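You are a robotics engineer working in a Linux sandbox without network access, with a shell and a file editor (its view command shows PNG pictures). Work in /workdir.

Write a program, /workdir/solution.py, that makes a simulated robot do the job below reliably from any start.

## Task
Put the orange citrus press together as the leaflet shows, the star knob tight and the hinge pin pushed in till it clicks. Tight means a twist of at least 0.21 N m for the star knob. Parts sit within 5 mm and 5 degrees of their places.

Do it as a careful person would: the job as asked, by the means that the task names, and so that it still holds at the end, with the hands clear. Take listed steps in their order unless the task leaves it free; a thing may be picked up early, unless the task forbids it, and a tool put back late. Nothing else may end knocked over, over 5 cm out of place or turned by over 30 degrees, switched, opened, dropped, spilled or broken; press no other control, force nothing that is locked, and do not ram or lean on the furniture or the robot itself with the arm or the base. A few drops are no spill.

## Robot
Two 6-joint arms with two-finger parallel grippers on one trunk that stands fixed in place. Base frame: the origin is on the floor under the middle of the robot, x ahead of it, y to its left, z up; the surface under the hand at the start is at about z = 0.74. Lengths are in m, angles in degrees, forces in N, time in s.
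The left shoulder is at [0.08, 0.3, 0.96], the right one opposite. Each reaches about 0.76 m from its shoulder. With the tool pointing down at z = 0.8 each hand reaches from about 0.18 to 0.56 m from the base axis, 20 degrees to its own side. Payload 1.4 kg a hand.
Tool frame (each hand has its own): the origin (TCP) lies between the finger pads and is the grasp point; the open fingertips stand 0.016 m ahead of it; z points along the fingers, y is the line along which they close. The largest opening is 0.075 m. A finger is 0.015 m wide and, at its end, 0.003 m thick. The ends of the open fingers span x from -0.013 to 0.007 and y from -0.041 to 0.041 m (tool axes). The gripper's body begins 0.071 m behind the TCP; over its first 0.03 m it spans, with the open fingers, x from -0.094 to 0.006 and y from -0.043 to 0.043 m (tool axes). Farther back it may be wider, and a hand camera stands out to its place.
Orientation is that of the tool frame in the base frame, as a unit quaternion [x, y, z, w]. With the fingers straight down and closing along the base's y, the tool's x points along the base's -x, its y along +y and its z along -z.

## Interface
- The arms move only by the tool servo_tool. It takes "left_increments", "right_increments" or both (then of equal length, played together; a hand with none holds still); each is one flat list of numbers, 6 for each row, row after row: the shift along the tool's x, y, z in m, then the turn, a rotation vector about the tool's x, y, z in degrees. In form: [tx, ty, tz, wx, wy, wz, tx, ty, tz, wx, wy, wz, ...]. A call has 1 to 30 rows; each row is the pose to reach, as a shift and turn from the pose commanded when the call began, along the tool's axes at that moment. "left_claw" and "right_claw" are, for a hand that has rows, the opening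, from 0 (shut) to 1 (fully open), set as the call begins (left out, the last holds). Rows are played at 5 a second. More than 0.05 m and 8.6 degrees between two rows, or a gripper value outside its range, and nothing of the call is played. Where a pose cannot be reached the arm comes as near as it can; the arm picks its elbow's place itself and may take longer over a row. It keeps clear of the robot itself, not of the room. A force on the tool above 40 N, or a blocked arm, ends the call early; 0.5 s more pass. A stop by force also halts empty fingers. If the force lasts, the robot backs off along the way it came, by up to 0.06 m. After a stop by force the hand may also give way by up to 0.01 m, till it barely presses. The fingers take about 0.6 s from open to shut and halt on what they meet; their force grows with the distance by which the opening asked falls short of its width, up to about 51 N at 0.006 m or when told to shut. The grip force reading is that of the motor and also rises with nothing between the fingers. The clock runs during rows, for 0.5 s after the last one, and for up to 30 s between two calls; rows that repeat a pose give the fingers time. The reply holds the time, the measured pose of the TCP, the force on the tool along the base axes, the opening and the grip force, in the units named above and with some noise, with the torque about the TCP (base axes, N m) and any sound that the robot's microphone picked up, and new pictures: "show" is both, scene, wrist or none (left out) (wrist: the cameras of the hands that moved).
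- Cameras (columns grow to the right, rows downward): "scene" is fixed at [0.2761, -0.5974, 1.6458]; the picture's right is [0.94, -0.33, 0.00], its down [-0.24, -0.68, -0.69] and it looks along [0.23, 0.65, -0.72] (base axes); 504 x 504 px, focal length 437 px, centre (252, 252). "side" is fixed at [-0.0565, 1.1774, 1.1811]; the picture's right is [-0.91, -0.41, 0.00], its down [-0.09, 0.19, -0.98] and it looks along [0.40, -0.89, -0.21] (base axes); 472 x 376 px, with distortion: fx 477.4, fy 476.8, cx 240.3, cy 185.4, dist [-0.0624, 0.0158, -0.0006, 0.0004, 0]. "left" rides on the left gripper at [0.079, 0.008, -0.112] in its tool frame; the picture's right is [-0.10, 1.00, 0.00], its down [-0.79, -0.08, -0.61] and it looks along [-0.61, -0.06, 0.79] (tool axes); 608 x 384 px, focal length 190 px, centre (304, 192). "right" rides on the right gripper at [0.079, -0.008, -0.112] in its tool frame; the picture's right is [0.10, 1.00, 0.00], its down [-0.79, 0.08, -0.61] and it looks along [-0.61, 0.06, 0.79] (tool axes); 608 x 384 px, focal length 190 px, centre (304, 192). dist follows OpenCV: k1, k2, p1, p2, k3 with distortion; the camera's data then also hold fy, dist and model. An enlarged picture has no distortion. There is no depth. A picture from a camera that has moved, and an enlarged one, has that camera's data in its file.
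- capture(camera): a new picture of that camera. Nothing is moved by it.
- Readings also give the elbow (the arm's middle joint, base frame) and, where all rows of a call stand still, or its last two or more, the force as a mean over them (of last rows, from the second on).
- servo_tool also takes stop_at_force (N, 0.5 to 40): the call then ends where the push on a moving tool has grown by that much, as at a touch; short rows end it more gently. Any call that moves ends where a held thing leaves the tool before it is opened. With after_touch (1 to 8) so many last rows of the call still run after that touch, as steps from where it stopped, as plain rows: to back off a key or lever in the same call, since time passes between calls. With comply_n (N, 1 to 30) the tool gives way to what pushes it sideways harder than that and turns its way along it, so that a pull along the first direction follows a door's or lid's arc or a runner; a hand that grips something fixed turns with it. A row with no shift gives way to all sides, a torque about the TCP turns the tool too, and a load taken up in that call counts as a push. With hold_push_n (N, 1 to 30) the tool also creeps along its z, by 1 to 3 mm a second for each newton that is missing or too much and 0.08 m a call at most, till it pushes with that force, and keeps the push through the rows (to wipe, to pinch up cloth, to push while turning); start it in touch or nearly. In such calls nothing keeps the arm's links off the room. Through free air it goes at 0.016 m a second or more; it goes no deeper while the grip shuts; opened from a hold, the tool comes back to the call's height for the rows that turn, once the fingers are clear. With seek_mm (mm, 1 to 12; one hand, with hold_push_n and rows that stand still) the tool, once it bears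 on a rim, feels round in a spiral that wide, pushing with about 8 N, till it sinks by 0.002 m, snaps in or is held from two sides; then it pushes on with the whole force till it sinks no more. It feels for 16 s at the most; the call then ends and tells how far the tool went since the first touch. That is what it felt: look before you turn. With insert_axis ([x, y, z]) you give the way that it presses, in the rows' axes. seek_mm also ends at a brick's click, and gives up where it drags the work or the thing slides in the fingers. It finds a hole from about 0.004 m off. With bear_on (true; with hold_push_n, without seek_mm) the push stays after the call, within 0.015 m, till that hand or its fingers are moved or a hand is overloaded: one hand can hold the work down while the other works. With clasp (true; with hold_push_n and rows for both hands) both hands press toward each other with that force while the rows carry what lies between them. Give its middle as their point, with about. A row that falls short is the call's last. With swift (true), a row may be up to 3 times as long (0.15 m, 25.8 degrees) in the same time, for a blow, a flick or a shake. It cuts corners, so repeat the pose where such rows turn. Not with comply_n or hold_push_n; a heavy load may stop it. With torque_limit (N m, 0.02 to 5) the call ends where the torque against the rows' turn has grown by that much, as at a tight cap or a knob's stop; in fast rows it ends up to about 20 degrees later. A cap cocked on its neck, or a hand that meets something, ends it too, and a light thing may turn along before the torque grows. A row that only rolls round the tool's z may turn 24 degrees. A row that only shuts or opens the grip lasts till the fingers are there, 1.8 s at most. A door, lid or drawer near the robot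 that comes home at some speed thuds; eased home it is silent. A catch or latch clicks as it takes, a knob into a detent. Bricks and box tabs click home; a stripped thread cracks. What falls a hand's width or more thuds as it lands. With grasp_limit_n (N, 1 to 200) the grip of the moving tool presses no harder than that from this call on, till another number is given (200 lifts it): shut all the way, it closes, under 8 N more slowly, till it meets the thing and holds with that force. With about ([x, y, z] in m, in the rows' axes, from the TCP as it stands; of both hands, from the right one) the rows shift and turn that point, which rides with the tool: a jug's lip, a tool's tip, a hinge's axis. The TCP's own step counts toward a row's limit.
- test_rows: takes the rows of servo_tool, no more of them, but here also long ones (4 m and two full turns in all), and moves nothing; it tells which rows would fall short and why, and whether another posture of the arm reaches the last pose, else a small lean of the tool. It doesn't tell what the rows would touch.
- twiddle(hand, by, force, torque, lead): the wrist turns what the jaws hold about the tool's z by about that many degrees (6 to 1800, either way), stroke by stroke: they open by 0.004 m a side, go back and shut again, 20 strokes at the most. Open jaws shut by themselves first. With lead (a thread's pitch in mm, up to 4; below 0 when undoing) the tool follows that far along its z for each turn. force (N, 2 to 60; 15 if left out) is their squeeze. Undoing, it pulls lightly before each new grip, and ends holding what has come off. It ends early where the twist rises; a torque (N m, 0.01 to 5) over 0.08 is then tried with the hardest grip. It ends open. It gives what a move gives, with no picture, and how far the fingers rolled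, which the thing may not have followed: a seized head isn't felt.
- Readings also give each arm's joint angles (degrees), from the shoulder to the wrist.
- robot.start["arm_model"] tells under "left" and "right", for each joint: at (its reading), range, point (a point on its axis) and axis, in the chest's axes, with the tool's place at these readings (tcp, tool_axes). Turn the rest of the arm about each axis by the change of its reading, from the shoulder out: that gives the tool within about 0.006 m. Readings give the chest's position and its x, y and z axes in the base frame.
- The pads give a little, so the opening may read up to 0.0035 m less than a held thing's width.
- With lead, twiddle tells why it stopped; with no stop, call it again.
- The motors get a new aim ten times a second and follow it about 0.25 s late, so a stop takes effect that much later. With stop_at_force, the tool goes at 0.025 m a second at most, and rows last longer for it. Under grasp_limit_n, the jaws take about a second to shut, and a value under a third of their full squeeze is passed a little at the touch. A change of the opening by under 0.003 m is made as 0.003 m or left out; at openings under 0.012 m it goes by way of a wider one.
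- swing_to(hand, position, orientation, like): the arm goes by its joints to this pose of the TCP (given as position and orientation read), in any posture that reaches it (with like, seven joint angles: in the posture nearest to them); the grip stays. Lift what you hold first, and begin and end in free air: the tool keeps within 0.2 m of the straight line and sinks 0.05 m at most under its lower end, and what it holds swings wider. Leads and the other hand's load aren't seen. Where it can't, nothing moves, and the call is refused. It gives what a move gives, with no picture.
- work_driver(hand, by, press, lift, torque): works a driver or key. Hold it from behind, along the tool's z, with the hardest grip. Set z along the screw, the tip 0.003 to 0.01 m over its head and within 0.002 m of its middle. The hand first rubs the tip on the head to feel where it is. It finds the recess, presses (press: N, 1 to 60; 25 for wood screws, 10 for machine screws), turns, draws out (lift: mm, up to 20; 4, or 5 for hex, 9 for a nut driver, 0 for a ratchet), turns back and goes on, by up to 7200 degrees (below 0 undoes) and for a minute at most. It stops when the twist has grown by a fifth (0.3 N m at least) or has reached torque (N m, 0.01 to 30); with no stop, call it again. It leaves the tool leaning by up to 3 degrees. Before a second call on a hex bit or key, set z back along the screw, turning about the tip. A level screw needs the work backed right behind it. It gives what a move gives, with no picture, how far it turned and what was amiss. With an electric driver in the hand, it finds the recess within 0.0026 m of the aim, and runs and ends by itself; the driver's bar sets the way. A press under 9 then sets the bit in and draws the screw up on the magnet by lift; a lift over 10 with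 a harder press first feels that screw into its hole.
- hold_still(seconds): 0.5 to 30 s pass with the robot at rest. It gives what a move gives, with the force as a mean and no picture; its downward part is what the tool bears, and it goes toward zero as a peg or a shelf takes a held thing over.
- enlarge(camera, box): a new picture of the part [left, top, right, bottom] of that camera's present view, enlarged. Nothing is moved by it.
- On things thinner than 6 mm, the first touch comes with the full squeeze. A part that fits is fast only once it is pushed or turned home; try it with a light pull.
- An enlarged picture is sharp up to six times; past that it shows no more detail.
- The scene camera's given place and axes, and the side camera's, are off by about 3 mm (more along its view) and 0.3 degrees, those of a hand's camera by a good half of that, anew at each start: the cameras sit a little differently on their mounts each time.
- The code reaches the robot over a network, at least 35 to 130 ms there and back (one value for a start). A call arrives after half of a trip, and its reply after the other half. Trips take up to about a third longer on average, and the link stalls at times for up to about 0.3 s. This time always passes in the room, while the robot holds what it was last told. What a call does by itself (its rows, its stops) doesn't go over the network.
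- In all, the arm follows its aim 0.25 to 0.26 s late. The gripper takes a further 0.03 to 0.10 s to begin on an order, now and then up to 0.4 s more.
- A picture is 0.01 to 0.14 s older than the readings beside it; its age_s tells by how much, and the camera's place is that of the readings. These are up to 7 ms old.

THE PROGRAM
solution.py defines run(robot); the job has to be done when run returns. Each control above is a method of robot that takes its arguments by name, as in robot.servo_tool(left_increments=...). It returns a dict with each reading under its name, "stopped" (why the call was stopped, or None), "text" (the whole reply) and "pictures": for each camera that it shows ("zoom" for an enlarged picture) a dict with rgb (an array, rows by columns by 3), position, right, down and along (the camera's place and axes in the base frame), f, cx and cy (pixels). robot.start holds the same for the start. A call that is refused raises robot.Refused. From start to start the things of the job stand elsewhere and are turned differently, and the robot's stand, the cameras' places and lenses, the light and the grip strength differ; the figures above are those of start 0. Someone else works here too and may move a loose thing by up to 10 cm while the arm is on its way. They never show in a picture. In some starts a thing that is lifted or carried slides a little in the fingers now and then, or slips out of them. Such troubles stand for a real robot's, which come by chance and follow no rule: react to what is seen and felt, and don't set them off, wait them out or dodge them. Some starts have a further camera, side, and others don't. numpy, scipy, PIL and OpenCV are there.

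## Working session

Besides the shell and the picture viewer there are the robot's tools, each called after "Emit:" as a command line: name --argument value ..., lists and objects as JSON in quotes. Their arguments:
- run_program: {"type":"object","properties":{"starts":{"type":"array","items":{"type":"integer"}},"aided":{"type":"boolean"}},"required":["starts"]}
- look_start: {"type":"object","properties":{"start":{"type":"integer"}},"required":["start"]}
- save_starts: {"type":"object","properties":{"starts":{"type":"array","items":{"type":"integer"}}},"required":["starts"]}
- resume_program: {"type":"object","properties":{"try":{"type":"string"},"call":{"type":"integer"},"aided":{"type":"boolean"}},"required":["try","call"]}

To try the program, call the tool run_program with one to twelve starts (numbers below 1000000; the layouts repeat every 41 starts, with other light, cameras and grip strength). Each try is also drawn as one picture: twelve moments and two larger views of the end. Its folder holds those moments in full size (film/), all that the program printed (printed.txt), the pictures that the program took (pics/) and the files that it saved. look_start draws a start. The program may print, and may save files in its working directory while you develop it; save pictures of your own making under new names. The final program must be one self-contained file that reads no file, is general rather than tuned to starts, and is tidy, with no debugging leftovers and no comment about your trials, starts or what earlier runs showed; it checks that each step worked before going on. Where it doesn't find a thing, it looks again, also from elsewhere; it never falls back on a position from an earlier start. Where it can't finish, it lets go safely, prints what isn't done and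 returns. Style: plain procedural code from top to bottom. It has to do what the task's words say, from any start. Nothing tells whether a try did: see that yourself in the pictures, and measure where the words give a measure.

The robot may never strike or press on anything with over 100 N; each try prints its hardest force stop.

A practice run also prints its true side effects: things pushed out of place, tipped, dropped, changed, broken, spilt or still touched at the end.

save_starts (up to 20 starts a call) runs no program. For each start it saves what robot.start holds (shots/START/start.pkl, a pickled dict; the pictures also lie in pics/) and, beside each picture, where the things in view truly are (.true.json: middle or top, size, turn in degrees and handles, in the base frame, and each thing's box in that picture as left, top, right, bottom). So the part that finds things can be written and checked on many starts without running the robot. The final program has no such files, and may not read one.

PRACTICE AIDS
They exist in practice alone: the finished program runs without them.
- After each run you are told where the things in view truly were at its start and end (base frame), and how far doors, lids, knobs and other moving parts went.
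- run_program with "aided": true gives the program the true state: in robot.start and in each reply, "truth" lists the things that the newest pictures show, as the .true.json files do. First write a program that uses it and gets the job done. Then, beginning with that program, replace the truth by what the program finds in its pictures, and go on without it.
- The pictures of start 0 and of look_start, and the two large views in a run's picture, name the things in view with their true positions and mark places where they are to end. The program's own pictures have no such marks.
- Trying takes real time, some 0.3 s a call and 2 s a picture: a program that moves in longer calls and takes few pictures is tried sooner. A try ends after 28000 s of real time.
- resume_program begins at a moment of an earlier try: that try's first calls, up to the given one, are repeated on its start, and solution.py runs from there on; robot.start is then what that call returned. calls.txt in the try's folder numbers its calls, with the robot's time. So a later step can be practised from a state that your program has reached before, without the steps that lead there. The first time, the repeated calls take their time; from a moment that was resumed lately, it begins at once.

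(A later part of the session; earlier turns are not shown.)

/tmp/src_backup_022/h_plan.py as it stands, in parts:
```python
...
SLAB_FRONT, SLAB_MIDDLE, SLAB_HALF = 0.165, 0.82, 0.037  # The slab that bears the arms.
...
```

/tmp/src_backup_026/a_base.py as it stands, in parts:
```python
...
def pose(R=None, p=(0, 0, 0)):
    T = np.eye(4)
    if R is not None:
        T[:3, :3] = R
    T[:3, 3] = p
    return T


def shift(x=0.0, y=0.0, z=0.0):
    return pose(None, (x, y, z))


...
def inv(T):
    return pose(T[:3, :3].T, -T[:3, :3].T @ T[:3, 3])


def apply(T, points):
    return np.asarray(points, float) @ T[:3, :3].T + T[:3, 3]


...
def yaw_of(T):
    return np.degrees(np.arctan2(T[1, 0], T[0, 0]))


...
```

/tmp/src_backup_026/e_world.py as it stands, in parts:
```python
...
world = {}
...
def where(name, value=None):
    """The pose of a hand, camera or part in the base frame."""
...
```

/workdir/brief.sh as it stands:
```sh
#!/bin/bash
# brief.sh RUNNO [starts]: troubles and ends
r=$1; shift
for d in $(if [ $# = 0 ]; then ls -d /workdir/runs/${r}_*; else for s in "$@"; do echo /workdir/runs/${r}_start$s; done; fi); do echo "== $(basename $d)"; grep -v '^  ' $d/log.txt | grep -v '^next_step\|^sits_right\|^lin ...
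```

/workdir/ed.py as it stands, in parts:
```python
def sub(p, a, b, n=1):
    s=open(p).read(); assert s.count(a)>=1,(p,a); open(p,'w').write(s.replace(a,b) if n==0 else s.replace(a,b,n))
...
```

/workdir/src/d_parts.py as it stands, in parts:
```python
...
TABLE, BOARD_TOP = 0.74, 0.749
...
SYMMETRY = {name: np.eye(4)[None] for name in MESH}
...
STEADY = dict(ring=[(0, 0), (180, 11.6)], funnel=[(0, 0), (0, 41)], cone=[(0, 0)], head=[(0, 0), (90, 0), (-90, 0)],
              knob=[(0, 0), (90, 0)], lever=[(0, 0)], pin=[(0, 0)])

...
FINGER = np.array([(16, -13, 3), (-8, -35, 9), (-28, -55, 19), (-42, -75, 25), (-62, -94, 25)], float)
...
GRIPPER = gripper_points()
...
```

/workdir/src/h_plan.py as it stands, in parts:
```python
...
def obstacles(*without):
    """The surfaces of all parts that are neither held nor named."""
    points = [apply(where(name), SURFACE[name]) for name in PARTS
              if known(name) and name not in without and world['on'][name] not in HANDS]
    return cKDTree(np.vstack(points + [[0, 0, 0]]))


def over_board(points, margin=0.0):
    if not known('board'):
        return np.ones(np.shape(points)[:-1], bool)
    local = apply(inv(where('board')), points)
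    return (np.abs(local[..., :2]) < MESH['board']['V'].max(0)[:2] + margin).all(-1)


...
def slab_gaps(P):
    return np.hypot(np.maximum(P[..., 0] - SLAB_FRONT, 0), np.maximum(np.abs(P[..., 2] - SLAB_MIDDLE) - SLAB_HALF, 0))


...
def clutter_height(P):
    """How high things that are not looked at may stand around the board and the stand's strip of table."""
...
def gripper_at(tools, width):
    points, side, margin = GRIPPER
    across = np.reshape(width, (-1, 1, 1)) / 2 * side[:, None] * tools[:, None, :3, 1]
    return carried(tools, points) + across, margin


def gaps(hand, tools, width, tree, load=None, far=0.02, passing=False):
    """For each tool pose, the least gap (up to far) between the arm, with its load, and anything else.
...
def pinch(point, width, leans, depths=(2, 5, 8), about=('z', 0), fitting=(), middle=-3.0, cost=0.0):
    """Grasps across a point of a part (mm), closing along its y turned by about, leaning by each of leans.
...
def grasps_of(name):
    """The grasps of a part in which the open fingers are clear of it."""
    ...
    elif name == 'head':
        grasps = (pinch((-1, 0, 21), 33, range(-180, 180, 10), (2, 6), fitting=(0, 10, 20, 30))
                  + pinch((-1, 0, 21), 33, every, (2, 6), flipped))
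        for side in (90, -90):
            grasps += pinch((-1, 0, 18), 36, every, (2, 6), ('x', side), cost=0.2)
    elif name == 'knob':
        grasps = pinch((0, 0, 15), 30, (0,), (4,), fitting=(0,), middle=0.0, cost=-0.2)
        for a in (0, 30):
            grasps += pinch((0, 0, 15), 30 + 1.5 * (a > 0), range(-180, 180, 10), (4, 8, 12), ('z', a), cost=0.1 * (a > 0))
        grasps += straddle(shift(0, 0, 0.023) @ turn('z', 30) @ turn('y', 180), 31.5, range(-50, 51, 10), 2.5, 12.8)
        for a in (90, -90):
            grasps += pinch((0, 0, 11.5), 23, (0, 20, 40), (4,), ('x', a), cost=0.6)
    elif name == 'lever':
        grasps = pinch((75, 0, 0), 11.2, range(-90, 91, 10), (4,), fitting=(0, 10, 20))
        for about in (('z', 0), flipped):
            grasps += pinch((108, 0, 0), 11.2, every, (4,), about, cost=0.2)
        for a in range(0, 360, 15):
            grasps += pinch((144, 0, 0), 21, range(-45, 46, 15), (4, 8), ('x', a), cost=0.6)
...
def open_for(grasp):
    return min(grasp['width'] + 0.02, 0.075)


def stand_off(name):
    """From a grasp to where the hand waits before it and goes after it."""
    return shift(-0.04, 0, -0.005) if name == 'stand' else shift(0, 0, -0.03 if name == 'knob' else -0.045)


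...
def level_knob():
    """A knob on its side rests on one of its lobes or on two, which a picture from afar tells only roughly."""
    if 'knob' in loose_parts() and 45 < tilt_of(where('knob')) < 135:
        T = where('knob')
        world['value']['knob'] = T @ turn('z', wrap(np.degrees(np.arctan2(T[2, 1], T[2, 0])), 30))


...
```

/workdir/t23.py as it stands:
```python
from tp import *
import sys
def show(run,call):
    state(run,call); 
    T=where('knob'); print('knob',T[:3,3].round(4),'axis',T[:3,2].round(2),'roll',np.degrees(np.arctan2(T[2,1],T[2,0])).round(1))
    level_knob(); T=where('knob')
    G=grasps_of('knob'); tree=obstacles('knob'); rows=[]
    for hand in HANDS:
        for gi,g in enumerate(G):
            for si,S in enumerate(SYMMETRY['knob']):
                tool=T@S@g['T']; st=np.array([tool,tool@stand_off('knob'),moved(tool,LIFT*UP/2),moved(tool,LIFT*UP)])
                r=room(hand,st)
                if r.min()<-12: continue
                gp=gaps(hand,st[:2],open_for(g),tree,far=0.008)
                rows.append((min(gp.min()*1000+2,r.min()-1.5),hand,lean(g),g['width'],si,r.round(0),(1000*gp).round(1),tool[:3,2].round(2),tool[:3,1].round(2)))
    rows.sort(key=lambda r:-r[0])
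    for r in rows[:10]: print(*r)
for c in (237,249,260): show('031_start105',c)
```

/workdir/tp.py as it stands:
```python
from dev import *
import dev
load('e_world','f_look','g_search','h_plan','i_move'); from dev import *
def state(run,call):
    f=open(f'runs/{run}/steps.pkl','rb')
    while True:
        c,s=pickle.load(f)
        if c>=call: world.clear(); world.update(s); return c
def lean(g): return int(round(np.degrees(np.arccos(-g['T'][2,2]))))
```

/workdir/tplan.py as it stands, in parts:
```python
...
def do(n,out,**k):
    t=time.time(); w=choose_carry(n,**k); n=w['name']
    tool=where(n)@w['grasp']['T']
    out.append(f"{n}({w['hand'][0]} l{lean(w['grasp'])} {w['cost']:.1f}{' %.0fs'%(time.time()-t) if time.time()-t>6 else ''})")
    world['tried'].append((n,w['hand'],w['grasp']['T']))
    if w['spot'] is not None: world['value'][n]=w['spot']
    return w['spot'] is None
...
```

```bash
cd /workdir; cat >> t23.py <<'E'
state('031_start105',260); level_knob(); T=where('knob'); G=grasps_of('knob'); tree=obstacles('knob')
print('board',where('board')[:3,3],yaw_of(where('board')),'far',world['far'])
for g in G:
    if abs(g['width']-0.03)<1e-6 and lean(g) in (110,120,130,140,150,160):
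        tool=T@SYMMETRY['knob'][3]@g['T']
        if tool[2,2]>0: continue
        P,m=gripper_at(tool[None],open_for(g)); P=P[0]
        comp=dict(tree=tree.query(P)[0]-m,slab=slab_gaps(P)-m,floor=P[:,2]-np.where(over_board(P,0.004),BOARD_TOP,TABLE)-m,clut=np.where(GRIPPER[1]==0,P[:,2]-clutter_height(P),1)-m)
        print(lean(g),tool[:3,3].round(3),{k:(round(1000*v.min(),1),(1000*GRIPPER[0][v.argmin()]).round().tolist()) for k,v in comp.items()})
E
python3 t23.py | tail -20
```

```text
-1.5999999999999992 left 100 0.03 3 [14. 12. 13. 13.] [-3.6 -2.6] [-0.2  -0.01 -0.98] [-0.04  1.    0.  ]
board [ 0.344 -0.137  0.74 ] -0.8123520756835046 far 0.5440034705418891
160 [ 0.164 -0.176  0.761] {'tree': (np.float64(19.5), [-17.0, 25.0, -44.0]), 'slab': (np.float64(12.9), [7.0, 9.0, -8.0]), 'floor': (np.float64(-65.8), [-95.0, -44.0, -47.0]), 'clut': (np.float64(-56.8), [-95.0, -44.0, -47.0])}
160 [ 0.168 -0.175  0.762] {'tree': (np.float64(19.2), [-17.0, 25.0, -44.0]), 'slab': (np.float64(13.2), [7.0, 9.0, -8.0]), 'floor': (np.float64(-64.6), [-95.0, -44.0, -47.0]), 'clut': (np.float64(-55.6), [-95.0, -44.0, -47.0])}
160 [ 0.172 -0.175  0.763] {'tree': (np.float64(19.0), [-17.0, 25.0, -44.0]), 'slab': (np.float64(14.4), [7.0, 0.0, 4.0]), 'floor': (np.float64(-63.3), [-95.0, -44.0, -47.0]), 'clut': (np.float64(-54.3), [-95.0, -44.0, -47.0])}
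150 [ 0.163 -0.176  0.762] {'tree': (np.float64(18.5), [-34.0, 25.0, -54.0]), 'slab': (np.float64(9.5), [7.0, 3.0, -16.0]), 'floor': (np.float64(-50.7), [-95.0, -44.0, -47.0]), 'clut': (np.float64(-41.7), [-95.0, -44.0, -47.0])}
150 [ 0.167 -0.175  0.764] {'tree': (np.float64(18.8), [-34.0, 25.0, -45.0]), 'slab': (np.float64(9.5), [7.0, 9.0, -8.0]), 'floor': (np.float64(-48.8), [-95.0, -44.0, -47.0]), 'clut': (np.float64(-39.8), [-95.0, -44.0, -47.0])}
150 [ 0.17  -0.175  0.765] {'tree': (np.float64(18.6), [-34.0, 25.0, -45.0]), 'slab': (np.float64(9.8), [7.0, 9.0, -8.0]), 'floor': (np.float64(-46.9), [-95.0, -44.0, -47.0]), 'clut': (np.float64(-37.9), [-95.0, -44.0, -47.0])}
140 [ 0.161 -0.176  0.762] {'tree': (np.float64(18.6), [-39.0, 25.0, -47.0]), 'slab': (np.float64(5.0), [7.0, 3.0, -16.0]), 'floor': (np.float64(-34.1), [-95.0, -44.0, -47.0]), 'clut': (np.float64(-25.1), [-95.0, -44.0, -47.0])}
140 [ 0.165 -0.176  0.765] {'tree': (np.float64(19.1), [-39.0, 25.0, -47.0]), 'slab': (np.float64(6.0), [7.0, 3.0, -16.0]), 'floor': (np.float64(-31.7), [-95.0, -44.0, -47.0]), 'clut': (np.float64(-22.7), [-95.0, -44.0, -47.0])}
140 [ 0.168 -0.175  0.767] {'tree': (np.float64(20.3), [-39.0, 25.0, -47.0]), 'slab': (np.float64(5.5), [7.0, 9.0, -8.0]), 'floor': (np.float64(-29.2), [-95.0, -44.0, -47.0]), 'clut': (np.float64(-20.2), [-95.0, -44.0, -47.0])}
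130 [ 0.16  -0.176  0.762] {'tree': (np.float64(21.2), [-53.0, 23.0, -37.0]), 'slab': (np.float64(2.5), [7.0, 3.0, -16.0]), 'floor': (np.float64(-16.6), [-95.0, -44.0, -47.0]), 'clut': (np.float64(-7.6), [-95.0, -44.0, -47.0])}
130 [ 0.162 -0.176  0.765] {'tree': (np.float64(21.0), [-53.0, 23.0, -37.0]), 'slab': (np.float64(0.6), [7.0, 3.0, -16.0]), 'floor': (np.float64(-13.6), [-95.0, -44.0, -47.0]), 'clut': (np.float64(-4.6), [-95.0, -44.0, -47.0])}
130 [ 0.165 -0.175  0.768] {'tree': (np.float64(21.5), [-53.0, 23.0, -37.0]), 'slab': (np.float64(3.1), [7.0, 3.0, -16.0]), 'floor': (np.float64(-10.7), [-95.0, -44.0, -47.0]), 'clut': (np.float64(-1.7), [-95.0, -44.0, -47.0])}
120 [ 0.158 -0.176  0.762] {'tree': (np.float64(22.1), [-53.0, 23.0, -37.0]), 'slab': (np.float64(-1.7), [7.0, 19.0, -28.0]), 'floor': (np.float64(1.0), [-35.0, 0.0, -8.0]), 'clut': (np.float64(10.3), [-95.0, -44.0, -47.0])}
120 [ 0.16  -0.176  0.766] {'tree': (np.float64(23.3), [-53.0, 23.0, -37.0]), 'slab': (np.float64(-1.2), [7.0, 3.0, -16.0]), 'floor': (np.float64(4.4), [-35.0, 0.0, -8.0]), 'clut': (np.float64(13.7), [-95.0, -44.0, -47.0])}
120 [ 0.162 -0.176  0.769] {'tree': (np.float64(25.1), [-53.0, 23.0, -37.0]), 'slab': (np.float64(-1.2), [7.0, 3.0, -16.0]), 'floor': (np.float64(6.9), [-30.0, -0.0, -3.0]), 'clut': (np.float64(17.1), [-95.0, -44.0, -47.0])}
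110 [ 0.156 -0.176  0.761] {'tree': (np.float64(26.6), [-55.0, 19.0, -28.0]), 'slab': (np.float64(-2.1), [7.0, 0.0, -42.0]), 'floor': (np.float64(1.8), [-13.0, 0.0, 16.0]), 'clut': (np.float64(28.0), [-95.0, -44.0, -47.0])}
110 [ 0.158 -0.176  0.765] {'tree': (np.float64(27.9), [-55.0, 19.0, -28.0]), 'slab': (np.float64(-2.1), [7.0, 25.0, -42.0]), 'floor': (np.float64(5.5), [-13.0, 0.0, 16.0]), 'clut': (np.float64(31.8), [-95.0, -44.0, -47.0])}
110 [ 0.159 -0.176  0.769] {'tree': (np.float64(29.6), [-55.0, 19.0, -28.0]), 'slab': (np.float64(-1.9), [7.0, 12.0, -37.0]), 'floor': (np.float64(9.2), [-13.0, 0.0, 16.0]), 'clut': (np.float64(35.5), [-95.0, -44.0, -47.0])}
```

```bash
cd /workdir; ./brief.sh 026 64 | cut -c1-700; ./brief.sh 025 23 35 | cut -c1-700; ls -d runs/*start{23,64,105,35,76,117,5,46,14,55,24,65}; cat tplan2.py
```

```text
== 026_start64
(l stand 10)27 (l ring 4)63 (r funnel 35)90 wiggle_in(r funnel 0.014 0.0045 0.0018)115 (l cone 40)124 (l head 10)152 (r knob 120)182 !!star knob lost look_below(right)188 (r knob 120)200 !!star knob lost look_below(right)205 (r knob 120)210 !!star knob lost look_below(right)215 (r knob 120)220 !!star knob lost look_below(right)225 (r knob 120)230 !!star knob lost look_below(right)235 END calls 243 sim 411s fast [] real 983s cpu 158s fitted ['ring', 'funnel', 'cone', 'head'] 

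== 025_start23
(l stand 10)29 (l ring 4)65 (r funnel 35)96 wiggle_in(r funnel 0.014 0.0045 0.0018)126 (l cone 40)135 (l head 10)164 TROUBLE no hand can take the star knob and bring it on look_below(left)197 TROUBLE no hand can take the star knob and bring it on look_below(left)199 TROUBLE no hand can take the star knob and bring it on look_below(left)201 TROUBLE no hand can take the star knob and bring it on look_below(left)203 END calls 204 sim 394s fast [] real 2141s cpu 1381s fitted ['ring', 'funnel', 'cone', 'head'] 

== 025_start35
(l stand 10)16 (l stand 0)54 (l ring 4)85 !!ring arm lost look_below(left)89 (l ring 30)92 (r funnel 55)125 wiggle_in(r funnel 0.014 0.0045 0.0018)167 wiggle_in(r funnel 0.014 0.0045 0.0025)178 (l cone 40)187 !!reamer cone is not in the fingers as it was look_below(left)213 (l head 20)213 (r knob 130)246 !!star knob lies otherwise than it seemed look_below(right)251 (r knob 120)251 v259 (r knob 60)267 !!star knob lost look_below(right)271 (r knob 50)273 v282 (l knob 0)290 wiggle_in(l knob 0.014 0.005 0.0015)308 screw_down(left)315 tight389 (l lever 20)400 wiggle_in(l lever 0.023 0.0135 0.0018)426 (r pin 0)435 v449 (l pin 10)457 push_through(l pin)479 click_pin()492 END calls 509 sim 865s fas

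runs/005_start14
runs/009_start14
runs/011_start23
runs/011_start35
runs/012_start14
runs/013_start14
runs/015_start14
runs/021_start14
runs/021_start35
runs/021_start5
runs/025_start14
runs/025_start23
runs/025_start35
runs/025_start5
runs/026_start64
runs/029_start65
runs/031_start105
from tplan import *
for s in map(int,sys.argv[2:]):
    if not setup(s): print(s,'skip'); continue
    out=[]; t=time.time(); want=sys.argv[1].split(',')
    try:
      for k in range(8):
        if stand_is_handy(): break
        g,path=choose_stand_carry(); world['value']['stand']=path[-1]
      for n in PARTS[1:]:
        for k in range(9):
            if n not in want or do(n,out): break
        believe(n,PLACE[n],spread(.001,1),'stand')
    except Trouble as e: out.append('!!! '+str(e))
    print(s,len(out),' '.join(out),'%.0fs'%(time.time()-t),flush=True)ls: cannot access 'runs/*start76': No such file or directory
ls: cannot access 'runs/*start117': No such file or directory
ls: cannot access 'runs/*start46': No such file or directory
ls: cannot access 'runs/*start55': No such file or directory
ls: cannot access 'runs/*start24': No such file or directory
```

```bash
cd /workdir; python3 - <<'E'
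from ed import *
p='src/h_plan.py'
sub(p,"""    return np.hypot(np.maximum(P[..., 0] - SLAB_FRONT, 0), np.maximum(np.abs(P[..., 2] - SLAB_MIDDLE) - SLAB_HALF, 0))
""","""    ahead, off = P[..., 0] - SLAB_FRONT, np.abs(P[..., 2] - SLAB_MIDDLE) - SLAB_HALF
    return np.hypot(np.maximum(ahead, 0), np.maximum(off, 0)) + np.minimum(np.maximum(ahead, off), 0)
""")
sub(p,"""            grasps += pinch((0, 0, 15), 30 + 1.5 * (a > 0), range(-180, 180, 10), (4, 8, 12), ('z', a), cost=0.1 * (a > 0))
""","""            grasps += pinch((0, 0, 15), 30 + a / 20, range(-180, 180, 10), (4, 8, 12), ('z', a), cost=a / 300)
            grasps += pinch((0, 0, 8), 30 + a / 20, range(100, 131, 5), (4, 8), ('z', a), cost=0.5)
""")
E
python3 t23.py | head -33 | cut -c1-150; cat tplan.py | head -60
```

```text
knob [ 0.178 -0.175  0.752] axis [-0.97  0.12  0.23] roll -179.4
-0.3065119896036048 right 110 0.03 3 [44. 38. 43. 39.] [-2.2 -2.3] [-0.55  0.07 -0.83] [0.12 0.99 0.  ]
-0.795059766996633 right 110 0.03 3 [45. 37. 42. 38.] [-2.8 -2.3] [-0.55  0.07 -0.83] [0.12 0.99 0.  ]
-1.1839080246751292 right 110 0.03 3 [44. 39. 44. 41.] [-3.2 -2. ] [-0.55  0.07 -0.83] [0.12 0.99 0.  ]
-4.3067645418180485 right 100 0.03 3 [37. 40. 37. 38.] [-6.3 -6.3] [-0.4   0.05 -0.92] [0.12 0.99 0.  ]
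-4.866376092243508 left 100 0.0315 3 [31. 32. 31. 31.] [-6.9 -3.6] [-0.43 -0.44 -0.79] [-0.01  0.87 -0.49]
-4.866376092243508 right 100 0.0315 3 [31. 24. 28. 25.] [-6.9 -3.6] [-0.43 -0.44 -0.79] [-0.01  0.87 -0.49]
-5.887173310598038 right 100 0.03 3 [36. 40. 37. 37.] [-7.9 -6. ] [-0.4   0.05 -0.92] [0.12 0.99 0.  ]
-6.578360264069838 left 100 0.0315 3 [31. 32. 31. 31.] [-8.6 -5.3] [-0.43 -0.44 -0.79] [-0.01  0.87 -0.49]
-6.578360264069838 right 100 0.0315 3 [32. 25. 29. 26.] [-8.6 -5.3] [-0.43 -0.44 -0.79] [-0.01  0.87 -0.49]
-7.4675820793779994 right 100 0.03 3 [36. 39. 36. 37.] [-9.5 -6. ] [-0.4   0.05 -0.92] [0.12 0.99 0.  ]
knob [ 0.178 -0.174  0.752] axis [-0.96  0.12  0.24] roll -179.4
-0.32246060106803176 right 110 0.03 3 [45. 38. 42. 39.] [-2.3 -2. ] [-0.55  0.07 -0.83] [0.13 0.99 0.  ]
-0.4644266396593171 right 110 0.03 3 [45. 37. 41. 38.] [-2.4 -2.5] [-0.55  0.07 -0.83] [0.13 0.99 0.  ]
-0.910338049886739 right 110 0.03 3 [44. 39. 44. 40.] [-2.9 -1.7] [-0.55  0.07 -0.83] [0.13 0.99 0.  ]
-3.9810615321120792 right 100 0.03 3 [37. 41. 38. 38.] [-6.  -5.9] [-0.4   0.05 -0.91] [0.13 0.99 0.  ]
-4.406393222172827 left 100 0.0315 3 [31. 31. 31. 31.] [-6.4 -3.1] [-0.43 -0.44 -0.79] [-0.01  0.87 -0.49]
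-4.406393222172827 right 100 0.0315 3 [30. 23. 28. 25.] [-6.4 -3.1] [-0.43 -0.44 -0.79] [-0.01  0.87 -0.49]
-5.583627469130764 right 100 0.03 3 [37. 40. 37. 38.] [-7.6 -5.6] [-0.4   0.05 -0.91] [0.13 0.99 0.  ]
-6.6075305049304145 left 100 0.0315 3 [31. 31. 31. 31.] [-8.6 -4.9] [-0.43 -0.44 -0.79] [-0.01  0.87 -0.49]
-6.6075305049304145 right 100 0.0315 3 [31. 24. 29. 26.] [-8.6 -4.9] [-0.43 -0.44 -0.79] [-0.01  0.87 -0.49]
-7.186193406149421 right 100 0.03 3 [37. 40. 37. 37.] [-9.2 -5.9] [-0.4   0.05 -0.91] [0.13 0.99 0.  ]
knob [ 0.177 -0.175  0.754] axis [-1.   -0.04  0.03] roll -179.8
0.030879207772725348 right 120 0.03 3 [45. 38. 43. 40.] [-1.9 -2. ] [-0.52 -0.02 -0.85] [-0.04  1.    0.  ]
-0.12199396897305714 right 120 0.03 3 [45. 37. 42. 39.] [-1.4 -2.1] [-0.52 -0.02 -0.85] [-0.04  1.    0.  ]
-0.7108551039743252 right 120 0.03 3 [44. 36. 41. 38.] [-2.7 -1.6] [-0.52 -0.02 -0.85] [-0.04  1.    0.  ]
-4.279254076055528 left 110 0.03 3 [8. 4. 7. 7.] [-5.5 -6.3] [-0.37 -0.02 -0.93] [-0.04  1.    0.  ]
-4.279254076055528 right 110 0.03 3 [38. 41. 38. 39.] [-5.5 -6.3] [-0.37 -0.02 -0.93] [-0.04  1.    0.  ]
-4.921584533027734 left 110 0.03 3 [8. 5. 8. 7.] [-6.9 -6.2] [-0.37 -0.02 -0.93] [-0.04  1.    0.  ]
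-4.921584533027734 right 110 0.03 3 [37. 40. 38. 38.] [-6.9 -6.2] [-0.37 -0.02 -0.93] [-0.04  1.    0.  ]
-6.391721388594558 left 110 0.03 3 [8. 5. 8. 8.] [-8.4 -5.3] [-0.37 -0.02 -0.93] [-0.04  1.    0.  ]
-6.391721388594558 right 110 0.03 3 [37. 40. 37. 38.] [-8.4 -5.3] [-0.37 -0.02 -0.93] [-0.04  1.    0.  ]
-6.597178686159205 left 110 0.0315 3 [35. 36. 35. 35.] [-8.6 -6.3] [-0.34 -0.49 -0.8 ] [-0.05  0.86 -0.5 ]
from tp import *
Tr=pickle.load(open('truth.pkl','rb'))
class R: pass
def setup(s,seed=0):
    dice=np.random.default_rng(seed+s)
    r=R(); r.start=pickle.load(open(f'shots/{s}/start.pkl','rb')); begin(r)
    b=Tr[s].get('parts board')
    if not b: return False
    believe('board',shift(*b['centre'][:2],TABLE)@turn('z',wrap(b['yaw'],90)),spread(.001,1))
    for n in PARTS:
        t=Tr[s].get(TN[n])
        if not t: return False
        c=t['centre']; yaw=t['yaw']+90*(n=='pin'); rest=(0,0)
        if n=='funnel' and t['tilt']>10: rest=(0,t['tilt']); yaw=dice.uniform(0,360)
        if n=='lever' and t['tilt']>5: rest=(0,t['tilt'])
        if n=='knob' and t['tilt']>10: rest=(t['tilt'],0); yaw=-90+wrap(yaw+90,180) if s!=34 else yaw
        fl=TABLE if n=='stand' or not over_board(np.array(c)) else BOARD_TOP
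        believe(n,shift(c[0],c[1],fl)@turn('z',yaw)@rest_pose(n,rest),spread(.001,1))
    world['far']=max(corners(name)[:, 0].max() for name in ['board', 'stand'] + loose_parts()) + 0.03
    return True
def do(n,out,**k):
    t=time.time(); w=choose_carry(n,**k); n=w['name']
    tool=where(n)@w['grasp']['T']
    out.append(f"{n}({w['hand'][0]} l{lean(w['grasp'])} {w['cost']:.1f}{' %.0fs'%(time.time()-t) if time.time()-t>6 else ''})")
    world['tried'].append((n,w['hand'],w['grasp']['T']))
    if w['spot'] is not None: world['value'][n]=w['spot']
    return w['spot'] is None
if __name__=='__main__':
  for s in map(int,sys.argv[1:]):
    if not setup(s): print(s,'skip'); continue
    out=[]; t=time.time()
    try:
      for k in range(8):
        if stand_is_handy(): break
        g,path=choose_stand_carry()
        swept = cKDTree(carried(path, MESH['stand base']['shell']).reshape(-1, 3))
        bl=[name for name in loose_parts() if swept.query(corners(name))[0].min() < 0.012 and not over_board(corners(name), 0.01).all()]
        if bl: do(bl[0],out,keep_clear=swept); continue
        out.append('st'); world['value']['stand']=path[-1]
      for n in PARTS[1:]:
        for k in range(9):
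            if do(n,out): break
        believe(n,PLACE[n],spread(.001,1),'stand')
    except Trouble as e: out.append('!!! '+str(e))
    print(s,len(out),' '.join(out),'%.0fs'%(time.time()-t),flush=True)
```

```bash
cd /workdir; cat > t23b.py <<'E'
from tp import *
state('031_start105',260); level_knob(); T=where('knob'); tree=obstacles('knob')
# true pose
T=shift(0.17,-0.174,0.7545)@pose(T[:3,:3])@shift(0,0,-0.0115)
print(T[:3,3])
rows=[]
for z in (15,12,10,8,6,4):
  for d in (0,4,8,12):
    for g in pinch((0,0,z),30,range(90,135,5),(d,)):
        tool=T@SYMMETRY['knob'][3]@g['T']
        st=np.array([tool,tool@stand_off('knob')])
        gp=gaps('right',st,open_for(g),tree,far=0.008)
        # overlap of finger face with lobes' ridge line
        line=apply(inv(g['T']),[(0,0.015,zz/1000) for zz in np.arange(10.6,20.5,0.5)])*1000
        back=np.interp(line[:,2],FINGER[::-1,0],FINGER[::-1,1])
        ov=((line[:,2]<16)&(line[:,0]<7)&(line[:,0]>back)).sum()*0.5
        rows.append((round(1000*gp.min(),1),z,d,lean(g),ov,(1000*gp).round(1)))
rows.sort(key=lambda r:-r[0])
for r in [r for r in rows if r[4]>=3][:25]: print(*r)
E
python3 t23b.py
```

```text
[ 0.181 -0.173  0.754]
-281.4 4 8 130 6.0 [-268.6 -281.4]
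-281.6 4 4 130 10.0 [-265.6 -281.6]
-281.7 4 0 130 10.0 [-262.5 -281.7]
-282.2 6 8 130 8.0 [-268.6 -282.2]
-282.3 6 4 130 10.0 [-265.6 -282.3]
-282.5 6 0 130 10.0 [-262.5 -282.5]
-282.7 8 12 130 4.0 [-271.7 -282.7]
-282.9 8 8 130 10.0 [-268.6 -282.9]
-283.1 8 4 130 10.0 [-265.6 -283.1]
-283.3 8 0 130 10.0 [-262.5 -283.3]
-283.5 10 12 130 6.0 [-271.7 -283.5]
-283.7 10 8 130 10.0 [-268.6 -283.7]
-283.9 10 4 130 10.0 [-265.6 -283.9]
-284.1 10 0 130 10.0 [-262.5 -284.1]
-284.3 12 12 130 8.0 [-271.7 -284.3]
-284.4 12 8 130 10.0 [-268.6 -284.4]
-284.6 12 4 130 10.0 [-265.6 -284.6]
-284.8 12 0 130 10.0 [-262.5 -284.8]
-285.4 15 12 130 10.0 [-271.7 -285.4]
-285.5 15 0 130 10.0 [-262.5 -285.5]
-285.6 15 8 130 10.0 [-268.6 -285.6]
-285.8 15 4 130 10.0 [-265.6 -285.8]
-292.5 4 8 125 7.5 [-278.1 -292.5]
-292.6 4 4 125 10.0 [-274.8 -292.6]
-292.7 4 0 125 10.0 [-271.5 -292.7]
```

```bash
cd /workdir; sed -i 's/range(90,135,5)/range(-135,-85,5)/' t23b.py; python3 t23b.py
```

```text
[ 0.181 -0.173  0.754]
4.4 8 12 115 7.0 [4.4 5.9]
3.9 6 12 110 7.5 [3.9 5.1]
3.9 4 12 105 9.0 [3.9 4.4]
3.6 10 12 115 9.0 [3.6 3.9]
3.5 12 12 120 9.5 [3.5 4.7]
3.1 4 12 110 5.5 [3.1 7.1]
3.0 10 12 120 7.5 [3.  6.6]
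2.9 8 12 120 5.5 [2.9 8. ]
2.9 6 12 120 3.5 [2.9 8. ]
2.8 6 12 115 5.0 [2.8 7.9]
2.7 8 12 110 9.5 [2.7 3.1]
2.2 6 8 110 10.0 [2.2 4.6]
2.1 4 12 115 3.0 [2.1 8. ]
1.9 10 8 115 10.0 [1.9 3.2]
1.9 6 12 105 10.0 [1.9 2.5]
1.7 12 12 115 10.0 [1.7 1.9]
1.6 15 12 120 10.0 [1.6 1.7]
1.3 12 4 115 10.0 [1.3 1.4]
1.3 8 8 110 10.0 [1.3 2.6]
1.2 4 8 100 9.0 [1.2 2. ]
1.1 4 8 105 9.0 [1.1 4.2]
1.1 4 12 100 9.0 [1.1 1.9]
1.0 6 8 105 10.0 [1.  2.3]
0.9 8 8 115 10.0 [0.9 4.8]
0.8 12 8 120 10.0 [0.8 3.4]
```

```bash
cd /workdir; python3 - <<'E'
from ed import *
p='src/h_plan.py'
sub(p,"range(100, 131, 5), (4, 8), ('z', a), cost=0.5)","range(-125, -99, 5), (8, 12), ('z', a), cost=0.3)")
E
cat > t23c.py <<'E'
from tplan import *
for c in (237,249,260):
    state('031_start105',c); out=[]; t=time.time()
    try:
        for k in range(6):
            if do('knob',out): break
    except Trouble as e: out.append(str(e))
    print(out,time.time()-t,flush=True)
E
(python3 t23c.py &  python3 tplan2.py knob 12 23 34 35 31; wait)
```

```text
12 2 knob(l l70 8.0 15s) knob(l l0 1.9) 16s
23 3 knob(r l120 12.5 20s) knob(r l60 7.2 20s) knob(l l0 1.9) 41s
34 2 knob(r l60 7.0 22s) knob(l l0 1.7) 23s
35 3 knob(r l120 12.3 17s) knob(r l60 7.2 17s) knob(l l0 2.0) 35s
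31 3 knob(l l150 11.9 13s) knob(r l60 7.0 12s) knob(l l0 1.8) 26s
['no hand can take the star knob and bring it on'] 280.51838207244873
['no hand can take the star knob and bring it on'] 280.316771030426
Still running in the background as job /tmp/bash_jobs.1000/3292e07e6ccf (pid 11759).
```

```bash
cd /workdir; kill -- -$(cat /tmp/bash_jobs.1000/3292e07e6ccf/pid); for r in runs/02[5-9]_* runs/031_*; do awk -v r=$r '/^take\(.* knob/{t=$0; f=1} f&&/w=0 /{print r, t, $NF; f=0}' $r/log.txt; done | sed 's/runs.//' | grep -v "lean0 w30 " | awk '{print $1,$2,$4,$5,$NF}' | column -c 200; for r in runs/031_*; do awk -v r=$r '/^take\(.* knob/{t=$0; f=1} f&&/w=0 /{print t, $NF; f=0}' $r/log.txt; done | awk '{print $3,$4,$NF}' | sort | column -c 200; grep -h "w=0 12\|w=0 200" runs/031_start112/log.txt | awk '{print $NF}' | tr '\n' ' '; grep -n "def lobed" -A6 src/b_mesh.py
```

```text
w20.0 w8.2 w2.7 w47.8 w32.5 w30.9 w30.9 w31.5 w29.4 w29.1 w29.3 w29.3 w29.1 w29.1 w29.0 w27.0 w26.9 w21.0 w11.4 w21.3 w21.3 27:def lobed(r, depth, lobes, z, n):
28-    ring = circle(1.0, z, n)
29-    ring[:, :2] *= (r - depth * (1 - np.cos(lobes * np.arange(n) * 2 * np.pi / n)) / 2)[:, None]
30-    return ring
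31-
32-
33-def loft(rings, material, hollow=False, place=None, sharp=40.0):bash: column: command not found
bash: column: command not found
```

```bash
cd /workdir; for r in runs/02[1-9]_* runs/031_*; do awk -v r=$r '/^take\(.* knob/{t=$0; f=1} f&&/w=0 /{print r, t, $NF; f=0}' $r/log.txt; done | sed 's/runs.//' | awk '{print $1,$4,$5,$NF}' | grep -v "lean0 w30) w3[01]" | paste - - -; for r in runs/031_*; do awk -v r=$r '/^take\(.* knob/{t=$0; f=1} f&&/w=0 /{print t, $NF; f=0}' $r/log.txt; done | awk '{print $3,$4,$NF}' | sort | paste - - - - - -
```

```text
021_start31 lean150 w32) w17.8	021_start31 lean150 w32) w17.6	021_start31 lean140 w32) w26.6
021_start31 lean40 w30) w30.8	021_start35 lean130 w32) w0.0	025_start12 lean70 w30) w31.0
025_start34 lean60 w30) w30.4	025_start35 lean120 w32) w31.1	025_start35 lean50 w30) w30.6
031_start53 lean70 w30) w30.9	031_start72 lean150 w32) w26.5	
lean0 w30) w30.8	lean0 w30) w30.8	lean0 w30) w30.8	lean0 w30) w30.8	lean0 w30) w30.9	lean0 w30) w30.9
lean0 w30) w30.9	lean0 w30) w30.9	lean0 w30) w30.9	lean0 w30) w30.9	lean0 w30) w30.9	lean0 w30) w30.9
lean0 w30) w30.9	lean0 w30) w30.9	lean0 w30) w31.0	lean0 w30) w31.0	lean0 w30) w31.0	lean0 w30) w31.0
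lean150 w32) w26.5	lean70 w30) w30.9				
```

```bash
cd /workdir; python3 - <<'E'
from ed import *
sub('src/d_parts.py',"knob=[(0, 0), (90, 0)], lever=[(0, 0)], pin=[(0, 0)])","knob=[(0, 0), (90, 0), (0, 90)], lever=[(0, 0)], pin=[(0, 0)])")
E
(timeout 500 python3 t23c.py &  timeout 500 python3 tplan2.py knob 12 23 34 35 31; wait)
```

```text
12 2 knob(l l70 8.0 14s) knob(l l0 1.9) 15s
['knob(r l110 12.8 23s)', 'knob(r l60 7.0 24s)', 'knob(l l0 1.7)'] 47.37072944641113
23 3 knob(r l120 12.5 20s) knob(r l60 7.3 20s) knob(l l0 1.7) 40s
34 2 knob(r l60 7.0 22s) knob(l l0 1.7) 22s
['knob(r l110 12.8 23s)', 'knob(r l60 7.0 24s)', 'knob(l l0 1.7)'] 47.726444721221924
35 3 knob(r l120 12.5 17s) knob(r l60 7.3 18s) knob(l l0 1.8) 36s
31 3 knob(l l150 12.0 14s) knob(r l60 7.1 14s) knob(l l0 1.8) 29s
['knob(r l120 12.4 25s)', 'knob(r l60 7.0 26s)', 'knob(l l0 1.7)'] 52.08392381668091
```

```bash
cd /workdir; ./brief.sh 031 106 118 53 72 49 63 | cut -c1-900
```

```text
== 031_start106
(l stand 10)22 (l stand 0)49 (r ring 30)78 !!ring arm lost look_below(right)153 (r funnel 35)154 ~ (r cone 35)200 !!reamer cone lost look_below(right)204 (l cone 35)210 (l head 10)240 (r knob 0)274 v285 (l knob 0)294 s s screw_down(left)339 tight411 (l lever 50)421 v431 (l lever 20)440 s (r pin 0)481 v490 (l pin 0)498 push_through(l pin)527 click_pin()542 straighten_lever()560 END calls 563 sim 820s fast ['knob', 'lever', 'pin'] real 1639s cpu 114s fitted ['ring', 'funnel', 'cone', 'head', 'knob', 'lever', 'pin'] 

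== 031_start118
(l stand 20)30 (l ring 30)63 (r funnel 90)102 v116 !!funnel lost look_below(right)127 (l funnel 35)130 ~ (l cone 40)179 (r head 30)210 v226 (l head 20)235 (l knob 50)271 !!star knob lost look_below(left)275 (r knob 0)277 v292 (l knob 0)300 s screw_down(left)334 tight418 (r lever 61)429 v439 (l lever 20)448 s s (l pin 10)495 v503 (l pin 10)512 push_through(l pin)537 click_pin()546 straighten_lever()563 END calls 575 sim 876s fast ['knob', 'lever', 'pin'] real 1611s cpu 133s fitted ['ring', 'funnel', 'cone', 'head', 'knob', 'lever', 'pin'] 

== 031_start53
(l stand 0)19 (l ring 30)54 (r funnel 55)93 !!funnel lies otherwise than it seemed look_below(right)99 (r funnel 55)99 ~ (l cone 40)144 (l head 10)171 v181 (l head 30)190 (l knob 70)221 v231 (l knob 0)240 s screw_down(left)267 tight346 (r lever 61)357 !!lever lost look_below(right)363 (l lever 20)367 s (l pin 0)402 v410 (l pin 10)419 push_through(l pin)439 click_pin()449 straighten_lever()466 END calls 469 sim 735s fast ['knob', 'lever', 'pin'] real 1377s cpu 99s fitted ['ring', 'funnel', 'cone', 'head', 'knob', 'lever', 'pin'] 

== 031_start72
(l stand 10)23 (l ring 30)51 (r funnel 65)91 ~ (l cone 40)148 (l head 0)182 (l knob 150)222 v234 !!star knob lost look_below(left)244 (l knob 0)246 s screw_down(left)274 tight354 (l lever 45)366 v377 (l lever 20)385 s (l pin 0)415 v425 (l pin 10)434 push_through(l pin)459 click_pin()469 straighten_lever()488 END calls 491 sim 700s fast ['knob', 'lever', 'pin'] real 1331s cpu 100s fitted ['ring', 'funnel', 'cone', 'head', 'knob', 'lever', 'pin'] 

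== 031_start49
(l stand 10)18 (l ring 4)46 (l funnel 45)77 ~ (l cone 25)120 (l head 0)146 (l knob 0)181 s screw_down(left)206 tight280 (r lever 45)292 v305 (l lever 20)314 s s s (l pin 0)376 v386 (l pin 0)395 push_through(l pin)413 click_pin()421 straighten_lever()436 END calls 439 sim 667s fast ['knob', 'lever', 'pin'] real 1252s cpu 85s fitted ['ring', 'funnel', 'cone', 'head', 'knob', 'lever', 'pin'] 

== 031_start63
(l stand 30)25 (l stand 0)64 (l ring 30)95 (r funnel 50)130 ~ ~ (l cone 40)192 (l head 0)226 (r knob 0)257 v268 (l knob 0)276 s screw_down(left)305 tight383 (r lever 47)394 v404 (l lever 20)413 s (l pin 0)452 v462 (l pin 10)471 push_through(l pin)493 click_pin()503 straighten_lever()521 END calls 524 sim 764s fast ['knob', 'lever', 'pin'] real 1460s cpu 107s fitted ['ring', 'funnel', 'cone', 'head', 'knob', 'lever', 'pin'] 
```

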